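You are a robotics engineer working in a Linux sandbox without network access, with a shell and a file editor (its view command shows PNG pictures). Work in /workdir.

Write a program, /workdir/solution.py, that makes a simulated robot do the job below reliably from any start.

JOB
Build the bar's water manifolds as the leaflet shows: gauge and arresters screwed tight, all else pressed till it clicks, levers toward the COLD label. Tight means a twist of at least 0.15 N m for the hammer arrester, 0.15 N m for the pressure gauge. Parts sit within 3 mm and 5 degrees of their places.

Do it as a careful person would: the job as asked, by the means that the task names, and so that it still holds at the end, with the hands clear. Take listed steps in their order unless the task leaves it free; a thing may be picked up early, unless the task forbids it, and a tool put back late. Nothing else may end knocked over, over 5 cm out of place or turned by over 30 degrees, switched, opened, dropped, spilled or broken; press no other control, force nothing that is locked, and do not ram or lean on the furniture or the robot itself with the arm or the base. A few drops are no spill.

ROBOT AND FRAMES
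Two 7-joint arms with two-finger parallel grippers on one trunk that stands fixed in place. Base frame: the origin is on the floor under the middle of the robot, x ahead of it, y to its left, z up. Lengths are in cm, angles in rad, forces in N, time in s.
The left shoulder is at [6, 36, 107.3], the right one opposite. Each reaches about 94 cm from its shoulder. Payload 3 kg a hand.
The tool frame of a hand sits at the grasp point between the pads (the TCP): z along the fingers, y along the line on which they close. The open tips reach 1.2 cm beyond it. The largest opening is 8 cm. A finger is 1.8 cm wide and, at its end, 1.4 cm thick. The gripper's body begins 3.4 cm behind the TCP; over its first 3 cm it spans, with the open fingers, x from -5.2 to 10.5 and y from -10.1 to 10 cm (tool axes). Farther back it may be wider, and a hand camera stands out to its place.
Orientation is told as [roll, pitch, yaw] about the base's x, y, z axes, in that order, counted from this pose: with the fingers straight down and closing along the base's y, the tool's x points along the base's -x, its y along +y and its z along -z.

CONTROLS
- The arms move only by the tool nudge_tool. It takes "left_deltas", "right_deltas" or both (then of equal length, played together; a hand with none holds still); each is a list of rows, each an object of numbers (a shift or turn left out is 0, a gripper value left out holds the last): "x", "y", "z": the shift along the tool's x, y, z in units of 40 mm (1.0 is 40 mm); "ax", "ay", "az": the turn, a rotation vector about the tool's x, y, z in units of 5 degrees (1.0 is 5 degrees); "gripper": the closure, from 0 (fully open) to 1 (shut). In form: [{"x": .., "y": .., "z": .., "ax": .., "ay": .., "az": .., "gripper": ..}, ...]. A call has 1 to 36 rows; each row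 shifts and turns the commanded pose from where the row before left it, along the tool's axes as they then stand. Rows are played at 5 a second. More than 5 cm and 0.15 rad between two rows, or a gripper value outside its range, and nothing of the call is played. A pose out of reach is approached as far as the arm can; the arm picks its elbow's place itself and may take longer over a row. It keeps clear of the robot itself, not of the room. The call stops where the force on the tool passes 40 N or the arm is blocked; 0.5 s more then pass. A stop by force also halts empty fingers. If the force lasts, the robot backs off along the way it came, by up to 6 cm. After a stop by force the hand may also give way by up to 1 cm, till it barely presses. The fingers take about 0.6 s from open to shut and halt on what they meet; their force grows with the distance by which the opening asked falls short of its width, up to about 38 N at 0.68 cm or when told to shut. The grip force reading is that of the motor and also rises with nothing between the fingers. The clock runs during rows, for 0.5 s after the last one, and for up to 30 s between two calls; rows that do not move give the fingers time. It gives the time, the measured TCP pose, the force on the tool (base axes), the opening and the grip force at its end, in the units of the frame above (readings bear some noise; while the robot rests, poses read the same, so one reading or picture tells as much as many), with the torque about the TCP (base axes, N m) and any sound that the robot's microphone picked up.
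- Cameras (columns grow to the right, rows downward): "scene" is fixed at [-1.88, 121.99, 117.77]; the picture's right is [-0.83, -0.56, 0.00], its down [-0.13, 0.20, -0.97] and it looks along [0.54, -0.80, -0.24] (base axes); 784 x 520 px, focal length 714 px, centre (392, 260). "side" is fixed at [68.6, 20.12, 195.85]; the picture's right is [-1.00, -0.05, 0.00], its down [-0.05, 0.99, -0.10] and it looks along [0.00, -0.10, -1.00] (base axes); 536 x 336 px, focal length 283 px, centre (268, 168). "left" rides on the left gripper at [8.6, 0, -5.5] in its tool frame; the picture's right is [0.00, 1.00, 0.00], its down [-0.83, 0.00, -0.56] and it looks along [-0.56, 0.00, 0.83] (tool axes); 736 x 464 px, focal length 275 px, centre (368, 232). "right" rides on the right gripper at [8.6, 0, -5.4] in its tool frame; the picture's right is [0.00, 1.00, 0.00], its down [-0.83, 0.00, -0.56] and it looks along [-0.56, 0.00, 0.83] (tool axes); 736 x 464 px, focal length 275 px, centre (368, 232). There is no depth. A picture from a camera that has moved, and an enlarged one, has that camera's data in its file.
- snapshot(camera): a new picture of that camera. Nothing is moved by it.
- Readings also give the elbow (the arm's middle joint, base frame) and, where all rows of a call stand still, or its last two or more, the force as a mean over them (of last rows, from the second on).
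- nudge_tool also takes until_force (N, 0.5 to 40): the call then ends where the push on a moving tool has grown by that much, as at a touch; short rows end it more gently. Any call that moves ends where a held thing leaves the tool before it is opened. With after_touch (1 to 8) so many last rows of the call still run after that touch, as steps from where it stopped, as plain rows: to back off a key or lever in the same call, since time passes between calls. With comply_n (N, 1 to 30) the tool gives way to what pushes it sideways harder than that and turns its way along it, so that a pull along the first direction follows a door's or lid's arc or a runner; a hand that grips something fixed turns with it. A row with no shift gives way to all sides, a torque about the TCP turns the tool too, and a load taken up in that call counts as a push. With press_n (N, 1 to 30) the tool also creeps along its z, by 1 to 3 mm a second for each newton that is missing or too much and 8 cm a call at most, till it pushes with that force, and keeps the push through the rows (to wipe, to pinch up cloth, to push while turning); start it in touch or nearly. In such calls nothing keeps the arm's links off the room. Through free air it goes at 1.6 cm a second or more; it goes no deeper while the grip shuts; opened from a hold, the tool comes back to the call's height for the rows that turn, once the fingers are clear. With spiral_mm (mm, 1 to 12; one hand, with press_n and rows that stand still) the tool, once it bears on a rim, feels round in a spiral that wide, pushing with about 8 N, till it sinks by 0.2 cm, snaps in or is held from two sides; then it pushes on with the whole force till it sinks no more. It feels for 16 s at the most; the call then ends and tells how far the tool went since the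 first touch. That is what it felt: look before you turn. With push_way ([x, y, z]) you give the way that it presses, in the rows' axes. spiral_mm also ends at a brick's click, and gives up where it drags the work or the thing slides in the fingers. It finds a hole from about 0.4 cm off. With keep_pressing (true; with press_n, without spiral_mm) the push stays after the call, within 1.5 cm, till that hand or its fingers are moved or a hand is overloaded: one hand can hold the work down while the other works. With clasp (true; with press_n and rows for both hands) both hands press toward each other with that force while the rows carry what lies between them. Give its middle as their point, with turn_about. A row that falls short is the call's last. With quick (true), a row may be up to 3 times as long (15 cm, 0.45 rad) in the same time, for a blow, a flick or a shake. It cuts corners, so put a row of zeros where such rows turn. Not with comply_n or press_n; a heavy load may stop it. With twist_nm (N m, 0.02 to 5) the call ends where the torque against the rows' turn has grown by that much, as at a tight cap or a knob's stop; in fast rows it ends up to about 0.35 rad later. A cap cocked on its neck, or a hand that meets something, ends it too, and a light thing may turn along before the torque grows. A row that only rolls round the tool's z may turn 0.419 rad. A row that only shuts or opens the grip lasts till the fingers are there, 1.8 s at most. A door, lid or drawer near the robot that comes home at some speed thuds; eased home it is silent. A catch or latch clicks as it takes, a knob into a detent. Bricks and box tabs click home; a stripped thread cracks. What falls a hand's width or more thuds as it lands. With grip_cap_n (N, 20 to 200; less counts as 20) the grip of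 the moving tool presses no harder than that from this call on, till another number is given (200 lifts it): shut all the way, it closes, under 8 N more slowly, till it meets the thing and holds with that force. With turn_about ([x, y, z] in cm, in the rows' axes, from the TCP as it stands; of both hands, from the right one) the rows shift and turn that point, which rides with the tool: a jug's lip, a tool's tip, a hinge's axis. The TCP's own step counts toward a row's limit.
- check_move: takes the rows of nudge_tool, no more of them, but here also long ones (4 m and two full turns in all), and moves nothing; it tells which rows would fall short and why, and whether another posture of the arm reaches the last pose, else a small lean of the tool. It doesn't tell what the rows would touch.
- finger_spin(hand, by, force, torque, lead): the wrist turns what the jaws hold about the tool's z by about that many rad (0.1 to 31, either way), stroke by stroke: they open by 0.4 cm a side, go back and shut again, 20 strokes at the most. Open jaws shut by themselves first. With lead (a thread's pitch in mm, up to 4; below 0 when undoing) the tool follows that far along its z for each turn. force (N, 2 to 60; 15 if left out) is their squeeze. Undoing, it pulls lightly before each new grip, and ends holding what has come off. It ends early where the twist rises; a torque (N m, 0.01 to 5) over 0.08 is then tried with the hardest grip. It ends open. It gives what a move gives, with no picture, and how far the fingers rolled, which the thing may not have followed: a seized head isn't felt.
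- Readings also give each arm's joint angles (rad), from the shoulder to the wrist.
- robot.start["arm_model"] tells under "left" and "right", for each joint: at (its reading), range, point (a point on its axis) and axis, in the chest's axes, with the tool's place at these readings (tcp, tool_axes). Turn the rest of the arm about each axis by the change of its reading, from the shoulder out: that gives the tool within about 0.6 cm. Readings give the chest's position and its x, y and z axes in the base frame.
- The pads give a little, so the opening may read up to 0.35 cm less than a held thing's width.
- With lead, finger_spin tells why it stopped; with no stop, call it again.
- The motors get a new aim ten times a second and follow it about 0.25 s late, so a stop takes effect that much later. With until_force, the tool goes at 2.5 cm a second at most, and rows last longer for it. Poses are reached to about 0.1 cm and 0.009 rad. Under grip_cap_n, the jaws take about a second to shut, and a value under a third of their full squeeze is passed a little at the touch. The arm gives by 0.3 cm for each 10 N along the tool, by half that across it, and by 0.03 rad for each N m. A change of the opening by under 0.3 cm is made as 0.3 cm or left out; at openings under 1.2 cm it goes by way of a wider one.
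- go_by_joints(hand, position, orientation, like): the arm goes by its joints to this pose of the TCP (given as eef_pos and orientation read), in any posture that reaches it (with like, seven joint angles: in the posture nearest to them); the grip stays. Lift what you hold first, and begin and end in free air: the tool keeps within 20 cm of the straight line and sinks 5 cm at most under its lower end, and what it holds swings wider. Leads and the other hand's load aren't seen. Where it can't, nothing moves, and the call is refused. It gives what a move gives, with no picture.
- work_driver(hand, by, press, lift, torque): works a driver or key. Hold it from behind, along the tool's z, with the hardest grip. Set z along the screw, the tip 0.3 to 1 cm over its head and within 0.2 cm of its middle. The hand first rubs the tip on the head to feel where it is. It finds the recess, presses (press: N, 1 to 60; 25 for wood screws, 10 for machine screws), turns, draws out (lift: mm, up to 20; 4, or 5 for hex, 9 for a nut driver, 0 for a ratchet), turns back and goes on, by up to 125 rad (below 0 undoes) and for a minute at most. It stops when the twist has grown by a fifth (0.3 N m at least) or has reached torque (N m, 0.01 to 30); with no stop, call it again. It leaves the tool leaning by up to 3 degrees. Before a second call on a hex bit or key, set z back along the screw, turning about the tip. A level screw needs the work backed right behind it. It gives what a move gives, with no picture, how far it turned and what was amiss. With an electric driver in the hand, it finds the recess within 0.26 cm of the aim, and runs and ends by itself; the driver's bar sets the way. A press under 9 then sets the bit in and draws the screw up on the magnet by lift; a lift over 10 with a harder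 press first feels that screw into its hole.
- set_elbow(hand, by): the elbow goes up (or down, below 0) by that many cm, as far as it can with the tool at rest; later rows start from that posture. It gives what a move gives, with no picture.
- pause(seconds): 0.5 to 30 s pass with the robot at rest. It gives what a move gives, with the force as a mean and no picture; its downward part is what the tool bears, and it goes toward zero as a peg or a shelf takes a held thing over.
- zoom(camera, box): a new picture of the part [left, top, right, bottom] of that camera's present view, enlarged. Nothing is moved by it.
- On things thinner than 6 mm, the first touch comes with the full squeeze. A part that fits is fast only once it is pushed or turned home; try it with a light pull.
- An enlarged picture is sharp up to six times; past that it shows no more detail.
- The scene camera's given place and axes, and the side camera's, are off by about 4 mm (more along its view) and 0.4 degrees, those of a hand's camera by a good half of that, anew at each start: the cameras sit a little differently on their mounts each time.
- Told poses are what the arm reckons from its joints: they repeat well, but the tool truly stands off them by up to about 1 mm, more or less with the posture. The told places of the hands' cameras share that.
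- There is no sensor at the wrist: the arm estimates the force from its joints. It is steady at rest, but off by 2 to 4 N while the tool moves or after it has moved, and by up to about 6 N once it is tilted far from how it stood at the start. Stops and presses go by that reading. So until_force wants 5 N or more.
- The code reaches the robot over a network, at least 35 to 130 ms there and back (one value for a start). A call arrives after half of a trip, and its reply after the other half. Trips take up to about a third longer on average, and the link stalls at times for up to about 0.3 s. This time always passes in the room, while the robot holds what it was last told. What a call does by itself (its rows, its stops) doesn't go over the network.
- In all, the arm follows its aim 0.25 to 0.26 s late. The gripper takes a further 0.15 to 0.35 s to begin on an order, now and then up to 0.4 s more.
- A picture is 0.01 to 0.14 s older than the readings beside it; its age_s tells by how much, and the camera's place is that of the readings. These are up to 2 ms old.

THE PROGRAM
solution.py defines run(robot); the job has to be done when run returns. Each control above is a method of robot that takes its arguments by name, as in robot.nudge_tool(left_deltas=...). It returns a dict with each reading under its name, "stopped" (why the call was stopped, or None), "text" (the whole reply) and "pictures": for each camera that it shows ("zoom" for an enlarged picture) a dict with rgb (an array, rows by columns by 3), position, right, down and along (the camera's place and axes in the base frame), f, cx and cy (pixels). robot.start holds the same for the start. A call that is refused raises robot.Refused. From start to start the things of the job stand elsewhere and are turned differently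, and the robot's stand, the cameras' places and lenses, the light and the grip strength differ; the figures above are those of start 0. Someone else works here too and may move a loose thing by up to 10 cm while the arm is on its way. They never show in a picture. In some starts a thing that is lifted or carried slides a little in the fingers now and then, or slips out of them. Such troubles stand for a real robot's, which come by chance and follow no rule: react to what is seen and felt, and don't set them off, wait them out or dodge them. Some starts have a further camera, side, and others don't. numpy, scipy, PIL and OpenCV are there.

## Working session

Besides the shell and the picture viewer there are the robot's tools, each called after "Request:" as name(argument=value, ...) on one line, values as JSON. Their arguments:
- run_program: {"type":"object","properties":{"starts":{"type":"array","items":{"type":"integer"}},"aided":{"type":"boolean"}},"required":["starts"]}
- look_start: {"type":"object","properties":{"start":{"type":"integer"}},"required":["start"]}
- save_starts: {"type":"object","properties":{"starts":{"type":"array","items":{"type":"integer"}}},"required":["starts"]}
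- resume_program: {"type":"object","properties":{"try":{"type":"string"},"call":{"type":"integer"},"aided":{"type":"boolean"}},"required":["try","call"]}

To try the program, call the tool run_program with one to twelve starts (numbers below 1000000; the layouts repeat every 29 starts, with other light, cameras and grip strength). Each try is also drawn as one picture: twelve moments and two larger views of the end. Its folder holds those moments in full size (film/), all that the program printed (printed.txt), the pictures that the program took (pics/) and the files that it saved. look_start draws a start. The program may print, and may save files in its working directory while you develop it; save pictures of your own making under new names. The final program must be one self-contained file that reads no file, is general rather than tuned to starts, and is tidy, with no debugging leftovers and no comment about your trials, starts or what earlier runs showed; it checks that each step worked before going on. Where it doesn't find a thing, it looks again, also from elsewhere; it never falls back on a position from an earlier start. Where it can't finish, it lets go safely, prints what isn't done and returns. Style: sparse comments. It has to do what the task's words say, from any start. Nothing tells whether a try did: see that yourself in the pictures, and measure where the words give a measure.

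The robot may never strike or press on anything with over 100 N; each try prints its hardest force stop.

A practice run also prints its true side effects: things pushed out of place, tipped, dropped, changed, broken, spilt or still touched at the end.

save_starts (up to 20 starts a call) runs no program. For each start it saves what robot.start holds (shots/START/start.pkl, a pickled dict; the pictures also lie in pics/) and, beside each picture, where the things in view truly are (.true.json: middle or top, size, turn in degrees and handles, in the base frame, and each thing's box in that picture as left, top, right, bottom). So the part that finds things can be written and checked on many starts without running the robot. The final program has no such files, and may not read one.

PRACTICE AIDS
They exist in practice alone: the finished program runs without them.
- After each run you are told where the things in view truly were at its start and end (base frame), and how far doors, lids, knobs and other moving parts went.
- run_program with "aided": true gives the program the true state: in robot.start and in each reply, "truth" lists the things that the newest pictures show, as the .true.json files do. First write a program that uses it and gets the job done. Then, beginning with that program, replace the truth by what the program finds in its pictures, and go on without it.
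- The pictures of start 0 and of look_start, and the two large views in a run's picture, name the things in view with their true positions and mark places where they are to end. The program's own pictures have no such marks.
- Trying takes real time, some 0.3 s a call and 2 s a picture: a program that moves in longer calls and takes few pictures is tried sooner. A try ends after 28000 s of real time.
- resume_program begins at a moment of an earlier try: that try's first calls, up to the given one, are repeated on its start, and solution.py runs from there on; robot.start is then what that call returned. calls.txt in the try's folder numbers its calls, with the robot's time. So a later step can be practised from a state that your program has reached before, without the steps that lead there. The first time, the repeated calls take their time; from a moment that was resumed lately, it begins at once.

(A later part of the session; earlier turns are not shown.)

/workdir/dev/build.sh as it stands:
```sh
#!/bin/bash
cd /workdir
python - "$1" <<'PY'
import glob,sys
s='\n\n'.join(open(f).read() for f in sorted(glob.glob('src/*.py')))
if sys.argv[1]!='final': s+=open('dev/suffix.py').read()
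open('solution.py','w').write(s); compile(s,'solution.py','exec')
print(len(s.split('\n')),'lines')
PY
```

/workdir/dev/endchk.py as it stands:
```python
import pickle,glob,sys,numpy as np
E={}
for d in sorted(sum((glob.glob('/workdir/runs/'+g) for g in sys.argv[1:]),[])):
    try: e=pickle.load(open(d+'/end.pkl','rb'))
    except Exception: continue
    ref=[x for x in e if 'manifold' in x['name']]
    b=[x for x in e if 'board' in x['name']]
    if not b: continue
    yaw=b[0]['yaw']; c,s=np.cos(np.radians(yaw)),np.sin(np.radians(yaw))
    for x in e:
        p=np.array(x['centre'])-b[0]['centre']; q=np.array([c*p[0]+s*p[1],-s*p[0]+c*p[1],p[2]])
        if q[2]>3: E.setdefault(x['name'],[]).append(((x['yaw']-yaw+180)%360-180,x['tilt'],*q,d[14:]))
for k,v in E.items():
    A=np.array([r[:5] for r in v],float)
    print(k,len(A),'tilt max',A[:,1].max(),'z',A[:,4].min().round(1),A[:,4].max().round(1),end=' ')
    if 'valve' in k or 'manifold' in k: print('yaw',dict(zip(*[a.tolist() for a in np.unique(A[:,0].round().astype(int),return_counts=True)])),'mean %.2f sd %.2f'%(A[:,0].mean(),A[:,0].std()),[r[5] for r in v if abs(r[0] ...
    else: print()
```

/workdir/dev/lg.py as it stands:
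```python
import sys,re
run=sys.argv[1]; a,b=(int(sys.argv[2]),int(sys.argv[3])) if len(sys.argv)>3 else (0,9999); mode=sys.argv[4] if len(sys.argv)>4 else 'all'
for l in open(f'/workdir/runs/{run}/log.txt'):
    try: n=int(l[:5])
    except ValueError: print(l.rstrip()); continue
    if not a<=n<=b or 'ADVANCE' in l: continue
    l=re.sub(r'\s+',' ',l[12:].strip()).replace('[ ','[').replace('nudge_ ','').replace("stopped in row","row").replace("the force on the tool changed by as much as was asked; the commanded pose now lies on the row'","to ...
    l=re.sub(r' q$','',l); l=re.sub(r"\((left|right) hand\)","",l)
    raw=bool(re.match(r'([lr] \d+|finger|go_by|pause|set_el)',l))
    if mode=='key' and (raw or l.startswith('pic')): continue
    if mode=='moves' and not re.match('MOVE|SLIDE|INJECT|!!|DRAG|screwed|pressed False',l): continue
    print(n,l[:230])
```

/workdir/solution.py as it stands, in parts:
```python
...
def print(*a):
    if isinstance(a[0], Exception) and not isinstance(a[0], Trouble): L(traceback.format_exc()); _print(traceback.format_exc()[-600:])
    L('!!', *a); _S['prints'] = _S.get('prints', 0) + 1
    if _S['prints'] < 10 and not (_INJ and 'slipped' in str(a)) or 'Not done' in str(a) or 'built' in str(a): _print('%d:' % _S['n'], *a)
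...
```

View /workdir/runs/060_start326/film.png

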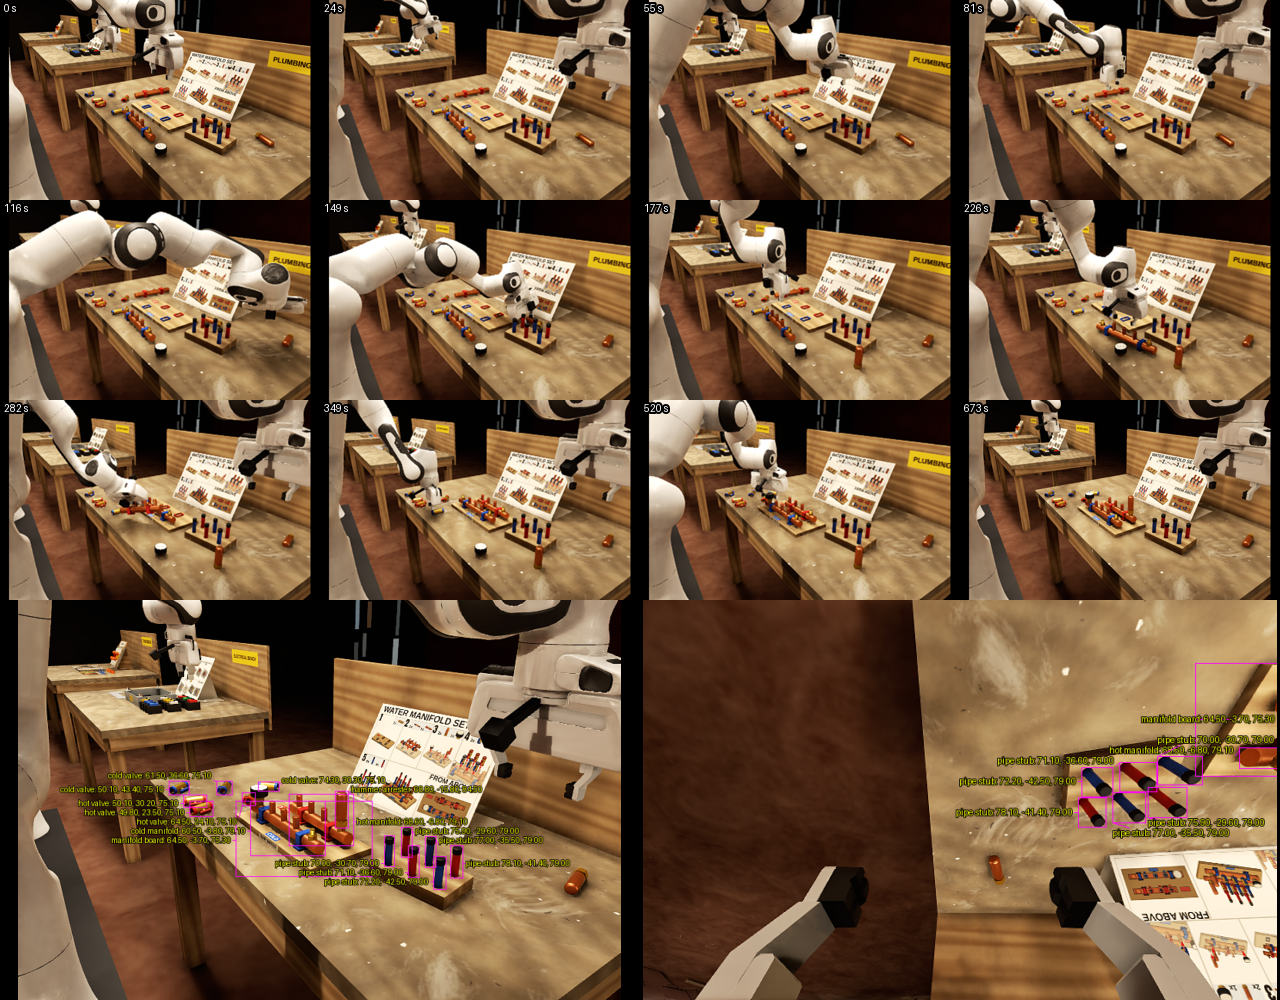

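```bash
cd /workdir; python dev/lg.py 060_start326 43 57 all | cut -c1-200; grep -H "MOVE.*arrester.*skew -\?[1-9]" runs/0{3[56],4,5,6}*/log.txt | sed 's/runs\///; s/\/log.txt://; s/  */ /g' | cut -c1-150; sed -n '/^def far_grips/,/^def handles/p' src/g_plan.py; sed -n '/^def pushes/,/^def detour/p' src/g_plan.py
```

```text
43 pic 14 left
43 find gauge [1.07, 0.61, 0.58, 0.54] [[51.8, -33.0, 76.2]]
43 find arrester [1.18, 1.07, 0.49, 0.55] [[92.0, -49.5, 75.3], [86.5, -26.2, 75.3]]
43 find cold valve [1.12, 1.06, 1.05, 0.49, 0.62, 0.5] [[61.8, 36.3, 75.2], [53.4, 9.7, 75.2], [50.0, 43.7, 75.2]]
43 find hot valve [1.08, 1.03, 1.09, 0.53, 0.52, 0.45] [[64.8, 23.9, 75.2], [49.7, 23.8, 75.2], [50.2, 30.5, 75.2]]
43 mounts [(array([0.11, -0.02, -0.24]), array([0.05, 0.06, 0.07])), (array([0.03, 0.07, 0.15]), array([0.04, 0.04, -0.09]))]
43 MOVE right arrester [92. -49.47 75.28] -> [64. -50. 74.] lean 48>42 skew -52 cost 14.0
44 l 20 [62.14, 64.11, 106.98] F [1.4, -2.0, 1.9] w 8.0 q [0.02 0.28 -0.54 1.75 0.15 1.16 -0.57]
45 r 8 [72.16, -59.17, 98.0] F [2.6, -0.2, 0.1] w 8.0
46 r 8 [82.66, -54.49, 88.69] F [3.6, 0.3, 1.2] w 8.0
47 r 8 [91.82, -50.2, 87.12] F [1.2, 1.1, -0.3] w 8.0
48 r 7 [91.8, -50.21, 80.7] F [2.6, -0.5, 0.2] w 8.0
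49 pic 15 right
49 locate arrester [1.08] [92.01 -49.42 75.28] moved [0. 0.05 0. ] 0.0 TRUE [-5.51 23.3 0.02] tilt 90/90
50 r 4 [91.74, -50.0, 79.54] F [3.4, 0.8, 1.4] w 8.0
51 r 9 {uf: 9} [91.78, -50.07, 75.69] F [2.7, -1.0, 0.6] w 8.0 q [-0.12 1.44 -0.17 0.73 1.29 0.55 1.62]
52 r 1 [91.81, -50.02, 75.56] F [4.1, -0.1, 1.1] w 2.52
53 r 1 [91.82, -50.04, 76.32] F [2.8, -0.4, -0.8] w 2.52
54 r 1 [91.79, -50.03, 77.1] F [3.3, 0.6, -0.4] w 2.52
55 r 9 [91.1, -50.08, 84.42] F [1.7, -0.8, 1.6] w 0.0 q [-0.05 1.16 -0.25 1.01 1.32 0.61 1.5 ] HEARD thud STOP row 5 : the held thing left the tool; the commanded pose is now the measured one
55 !! the arrester slipped out of the right hand
56 r 3 [91.09, -50.07, 88.81] F [3.2, -1.4, -0.6] w 0.0
57 r 8 [90.76, -49.74, 89.53] F [3.9, -0.8, 0.5] w 8.0
035_start43 248 742.4 MOVE right arrester [ 92.99 -29.89 75.28] -> [ 66. -40. 74.] lean 48>42 skew -45 cost 15.4
036_start64 188 613.7 MOVE right arrester [ 90.65 -42.47 75.28] -> [ 68. -52. 74.] lean 44>46 skew -52 cost 14.0
036_start65 159 455.9 MOVE right arrester [ 92. -49.26 75.28] -> [ 64. -50. 74.] lean 48>42 skew -52 cost 14.1
036_start67 31 73.0 MOVE right arrester [86.72 -5.41 75.28] -> [ 64. -40. 74.] lean 44>46 skew -45 cost 11.8
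042_start72 255 743.6 MOVE right arrester [ 92.86 -29.68 75.28] -> [ 66. -40. 74.] lean 48>42 skew -45 cost 14.1
045_start101 249 721.1 MOVE right arrester [ 92.93 -29.85 75.28] -> [ 66. -40. 74.] lean 48>42 skew -45 cost 13.9
045_start94 31 78.3 MOVE right arrester [ 92.08 -49.43 75.28] -> [ 64. -50. 74.] lean 48>42 skew -52 cost 14.1
045_start96 31 77.6 MOVE right arrester [86.65 -5.52 75.28] -> [ 64. -40. 74.] lean 48>42 skew -52 cost 12.2
047_start123 31 76.3 MOVE right arrester [ 92.01 -49.29 75.28] -> [ 64. -50. 74.] lean 48>42 skew -52 cost 14.1
050_start125 44 84.8 MOVE right arrester [86.68 -5.29 75.28] -> [ 64. -40. 74.] lean 44>46 skew -45 cost 11.8
050_start130 296 770.7 MOVE right arrester [ 92.85 -29.55 75.28] -> [ 66. -40. 74.] lean 44>46 skew -45 cost 13.7
060_start326 43 85.0 MOVE right arrester [ 92. -49.47 75.28] -> [ 64. -50. 74.] lean 48>42 skew -52 cost 14.0
def far_grips(family):
    """Less sure grips on a lying part: narrow, rolled, or skew, so that the closing fingers swing the part."""
    heights, width = SHAFTS.get(family, ((), 0))
    ways = [(0, 0, 1.5), (0, 0, 0.6), (8, 0, 1.5), (8, 0, 0.6), (15, 0, 1.5)]
    ways += [(0, 20, 1.2), (8, 20, 1.2), (0, 35, 1.2), (0, 45, 1.2), (0, 52, 1.2)] * (family != "valve")
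    found, pitches = [], {s * a for a in (0, 10, 20, 30, 36, 40, 44, 48, 54) for s in (1, -1)}
    for z, pitch, (roll, skew, slack), rest in product(heights, pitches, ways, RESTS.get(family, [])[1:3]):
        overhang = (1.8 + width * np.sin(skew * DEG)) / np.cos(skew * DEG) / 2 - 0.3
        for r, s, yaw in set(product((roll, -roll), (skew, -skew), (0, np.pi))):
            if not skew or overhang < z < 8.2 - overhang:
                grip = Grip(None, width, 2.5 + roll / 6 + skew / 12 - slack, False, s * DEG, slack)
                found.append(grip._replace(tool=pinch(rest, Z * z, yaw, r * DEG, pitch * DEG, opening(grip))))
    return found


def handles(part):
def pushes(part, way):
    """Poses of the tool with its shut fingertips just behind the part."""
    points, axis = apply(part.T, part.cloud), part.T[:3, 0 if part.family == "manifold" else 2]
    low = points[points[:, 2] < points[:, 2].min() + 2.6]
    rear = low[low @ way < (low @ way).min() + 0.3].mean(0)
    for aside, quarter, pitch in product((0, -0.7, 0.7), range(4), np.arange(-2, 3) * 18 * DEG):
        tip = rear - 2.3 * way + aside * np.cross(Z, way)
        lift = 1.2 * np.cos(pitch) + 0.9 * abs(np.sin(pitch)) - 0.35
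        yield tool(tip + Z * lift, heading(axis) + quarter * np.pi / 2, pitch)


def slides(part, hands, things, area):
    """Moves that draw or push a part that can't be lifted to a freer or nearer place, best first."""
    bare, ground, points = Ground(things), Ground(things + [part]), apply(part.T, part.cloud[::4])
    axis, lengths = part.T[:3, 0 if part.family == "manifold" else 2], np.arange(0, 17, 2)
    pulls, danger, found = free_holds(part, free_grips(part), hands, things, 8), brink(part, area), []
    for way in (rot(Z * (heading(axis) + spin)) @ X for spin in SPINS):
        shifts = lengths[:, None] * way
        cells, middles = Ground.index(points + shifts[:, None]), part.middle() + shifts
        caught = np.mean(bare.maps[0.25].reshape(-1)[cells] > points[:, 2] + 0.3, 1)
        risk = danger[Ground.index(middles)]
        safe = area.reshape(-1)[Ground.index(middles)] | (risk <= risk[0])
        free = np.logical_and.accumulate(safe & (caught < caught[0] + 0.04))
        plight = np.clip(bare.maps[3.5].reshape(-1)[cells] - points[:, 2].min(), 0, 4).mean(1) + 0.03 * lengths
        plight += 0.2 * np.maximum(0, np.min([distances(hand, middles) for hand in hands], 0) - 74)
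        plight += 0.3 * risk
        if not (free & (plight < plight[0] - 0.1)).any():
            continue
        shoves = [Move(hand, part, T, inv(T) @ part.T, Grip(None, 0, 0, slack=0), None, 3)
                  for T in pushes(part, way) for hand in hands]
        for hand in hands:
            ways = [m for m in pulls + shoves if m.hand is hand]
            tools, gaps = np.array([m.grasp for m in ways]), np.array([opening(m.grip) for m in ways])
            strain = np.where(gaps > 0, 0, rate(hand, tools, 0, ground, ground) + 3)
            for shift, gain in zip(shifts[free][1:], (plight[0] - plight)[free][1:]):
                i = np.flatnonzero(strain < np.inf)
                strain[i] = np.maximum(strain[i], rate(hand, pose(shift) @ tools[i], gaps[i], bare, bare))
                found += [ways[k]._replace(goal=shifted(part.T, shift), cost=0.1 * strain[k] - gain)
                          for k in np.argsort(strain)[:3] if strain[k] < np.inf and gain > 0.1]
    return sorted(found, key=lambda m: m.cost)


def detour(hand, part, start, end, things, area):
```

```bash
cd /workdir; python dev/lg.py 060_start339 84 135 all | cut -c1-200; python dev/endchk.py 'runs/060_*' 2>&1 | tail -14 | cut -c1-200
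```

```text
84 l 1 [78.59, 15.23, 81.23] F [-1.5, 0.0, 0.1] w 3.07
85 l 3 [78.56, 15.23, 85.42] F [0.2, -0.1, 0.9] w 3.07
85 MOVE left hot manifold [91.94 48.38 75.8 ] -> [67.6 1.23 74. ] lean 48>42 skew 0 cost 8.7
86 l 8 [81.51, 25.29, 87.2] F [-0.3, -1.7, -0.3] w 7.95
87 l 8 [85.36, 38.89, 87.25] F [0.0, -0.2, -1.5] w 7.95
88 l 7 [88.15, 48.97, 87.3] F [-0.9, -0.5, -0.8] w 7.95
89 l 7 [88.14, 49.0, 80.85] F [0.8, -1.4, -0.1] w 7.95
90 pic 17 left
90 locate hot manifold [1.19] [91.97 48.39 75.8 ] moved [0.03 0.02 0. ] 0.0 TRUE [-0.04 -0.02 0. ] tilt 90/90
91 l 4 [88.14, 49.03, 79.7] F [1.1, -2.2, 0.1] w 3.1
92 l 9 {uf: 9} [88.13, 48.99, 75.75] F [0.8, -2.5, -1.5] w 3.1 q [-0.32 1.31 0.14 0.91 0.97 0.75 1.36]
93 l 1 [88.14, 49.08, 75.79] F [0.8, -3.7, -0.9] w 1.58
94 l 1 [88.07, 49.06, 76.53] F [0.3, -3.3, -4.0] w 1.58
95 l 1 [88.06, 48.97, 77.28] F [0.1, -2.7, -5.2] w 1.58
96 l 7 [78.56, 41.81, 84.13] F [-0.2, -1.0, -3.8] w 1.58
97 l 6 [69.38, 31.94, 86.78] F [-1.8, 0.2, -3.6] w 1.58
98 l 6 [66.95, 17.77, 86.1] F [-0.5, -0.6, -4.1] w 1.58
99 set_el l 0 {'by': 2.3019613488491757} [66.95, 17.77, 86.1] F [-0.5, -0.8, -4.1] w 1.58 q [0.35 0.72 0.23 1.78 1.77 -0.57 -0.53]
100 set_el l 0 {'by': 2.3019613488491757} [66.95, 17.76, 86.1] F [-0.6, -0.9, -4.0] w 1.58 q [0.35 0.72 0.23 1.78 1.77 -0.57 -0.53]
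101 l 6 [65.52, 10.35, 84.45] F [-0.4, -0.1, -2.0] w 1.58
102 set_el l 0 {'by': 6.8536837223395395} [65.53, 10.47, 84.44] F [-0.7, 0.0, -2.4] w 1.58 q [1.01 1.01 -0.57 1.36 2.85 -0.57 -1.48]
103 set_el l 0 {'by': 6.8736837223395355} [65.53, 10.47, 84.44] F [-0.7, 0.2, -2.2] w 1.58 q [1.01 1.01 -0.57 1.36 2.85 -0.57 -1.48]
104 l 3 [65.37, 10.11, 84.51] F [-0.6, -0.1, -2.4] w 1.58
105 set_el l 0 {'by': 6.920949661741574} [65.36, 10.12, 84.5] F [-0.5, -0.1, -2.3] w 1.58 q [1.02 1.01 -0.57 1.37 2.84 -0.57 -1.48]
106 set_el l 0 {'by': 6.920949661741574} [65.36, 10.12, 84.51] F [-0.7, -0.1, -2.3] w 1.58 q [1.02 1.01 -0.57 1.37 2.84 -0.57 -1.48]
107 l 3 [65.29, 10.17, 86.42] F [-0.6, -0.6, -2.8] w 1.58
108 l 10 [68.15, 8.89, 110.16] F [0.8, -0.9, -4.1] w 1.58 q [1.26 0.69 -0.9 1.4 2.82 -0.57 -1.49]
109 l 6 [67.17, 8.3, 103.16] F [-0.4, -0.6, -4.3] w 1.58
110 set_el l 0 {'by': 4.833511596664849} [67.19, 8.31, 103.18] F [-0.7, -0.8, -4.0] w 1.58 q [1.24 0.78 -0.85 1.42 2.85 -0.57 -1.52]
111 set_el l 0 {'by': 4.943511596664848} [67.19, 8.31, 103.18] F [-0.5, -0.9, -4.0] w 1.58 q [1.24 0.78 -0.85 1.42 2.85 -0.57 -1.52]
112 l 8 [66.63, 8.08, 100.11] F [0.0, -0.7, -3.9] w 1.58
113 set_el l 0 {'by': 5.222601059362191} [66.62, 8.06, 100.12] F [-0.3, -0.6, -3.8] w 1.58 q [1.22 0.82 -0.81 1.43 2.83 -0.57 -1.51]
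114 set_el l 0 {'by': 5.222601059362191} [66.62, 8.06, 100.12] F [-0.2, -0.8, -3.9] w 1.58 q [1.22 0.82 -0.81 1.43 2.83 -0.57 -1.51]
114 !! the left hand did not get there
115 l 8 [65.44, 12.23, 85.07] F [-0.7, -0.5, -3.5] w 1.58
116 set_el l 0 {'by': 2.334614975955702} [65.46, 12.28, 85.13] F [-1.6, -2.0, -4.6] w 1.58 q [0.69 0.78 -0.02 1.75 1.77 -0.57 -1.02]
117 pic 18 left
117 in hand 0.75x468 [0.06 0. 0.01] [0.03 -0.28 0.09] TRUE [-0.11 -0.1 -0.01] tilt 0/0
118 l 3 [65.41, 12.15, 81.13] F [-0.2, -1.0, -4.2] w 1.58
119 pic 19 left
119 in hand 0.78x435 [-0.01 -0. 0.01] [0.01 -0.09 0.01] TRUE [-0.14 -0.05 -0.04] tilt 0/0
120 l 4 {uf: 10} [65.49, 12.15, 80.3] F [0.4, -1.0, -3.9] w 1.58
121 l 7 {uf: 5} [65.45, 12.23, 79.74] F [-0.2, 0.0, -2.7] w 1.58 q STOP row 6 : touchs line, as far along as th
121 lower: height 0.07
122 l 1 [65.46, 12.23, 79.76] F [-0.3, -0.1, -0.5] w 3.07
123 l 3 [65.42, 12.11, 84.24] F [-0.6, -0.5, -1.1] w 3.07
123 MOVE left hot manifold [65.99 9.98 76.49] -> [86.64 15.86 75.8 ] lean 24>24 skew 0 cost 1.6
124 l 3 [65.45, 12.2, 88.27] F [-0.8, 0.6, -0.6] w 3.07
125 l 9 [67.98, 11.16, 110.15] F [-0.4, -0.7, -1.1] w 3.07 q [0.92 0.42 -0.3 1.71 1.94 -0.57 -1.19]
126 go_by_ l 0 {'position': [60, 40, 110], 'orientation': [0.0, 0.0, 0.0], 'like': [-0.7257997357224755, -0.04960957812082119, 0.6419919926032818, 2.040114289441368, 0.03266390198234371, 1.14142458270
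127 l 6 [63.77, 21.91, 96.01] F [-0.3, -0.4, 0.7] w 7.98
128 l 6 [66.73, 6.96, 85.35] F [-0.8, -0.2, 0.4] w 7.98
129 l 2 [66.84, 6.93, 84.6] F [-0.6, -0.4, 1.3] w 7.98
130 pic 20 left
130 locate hot manifold [1.1] [65.92 10.01 76.49] moved [-0.09 0.03 0. ] 0.3 TRUE [0. -0.08 0. ] tilt 0/0
131 l 4 [66.75, 6.83, 83.61] F [-0.4, -0.4, 1.2] w 3.07
132 l 9 {uf: 9} [66.74, 6.93, 79.59] F [-0.1, 0.3, 0.5] w 3.07 q [-0. 1.05 0.56 1.28 -0.25 1.26 0.76]
133 l 1 [66.75, 6.96, 79.61] F [-1.0, 1.1, 1.2] w 1.58
134 l 1 [66.69, 6.95, 80.21] F [-1.0, -0.8, -3.2] w 1.58
135 l 1 [66.76, 6.92, 81.08] F [-1.0, -1.2, -2.7] w 1.58
```

```bash
cd /workdir; dev/build.sh final; awk 'length>120' solution.py | wc -l; grep -nE "open\(|pickle|truth|/workdir|TODO|debug" solution.py; python -m pyflakes solution.py 2>&1 | head; python -c "import solution; print(solution.run)"; grep -n "#" solution.py | cut -c1-150; grep -n "print(" solution.py; cp solution.py dev/solution_061.py
```

```text
2101 lines
0
python3.13: No module named pyflakes
<function run at 0x7f888db08e00>
193:# log(R/G), log(G/B) and log brightness of each paint
419:# The ways in which each can rest on a level surface; for parts, upright comes first.
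871:# Places along a part's axis where it can be pinched, and its width there.
1418:# These look the same the other way round, but fit only one way.
1652:            T = T @ turn(-Z * twist)  # So small a twist is within the picture's noise.
1703:# How far above its seat each part meets the rim of what takes it, and below what height it has passed the rim.
1774:        for extra in [4] * (hand.load.family == "manifold") + [0] * 4:  # A manifold may have swung down.
1548:                print(trouble)
1950:                    print(trouble)
2083:                    print(trouble)
2098:            print(trouble)
2100:    print("Not done: " + "; ".join(flaws) if flaws else "Both manifolds are built.")
```

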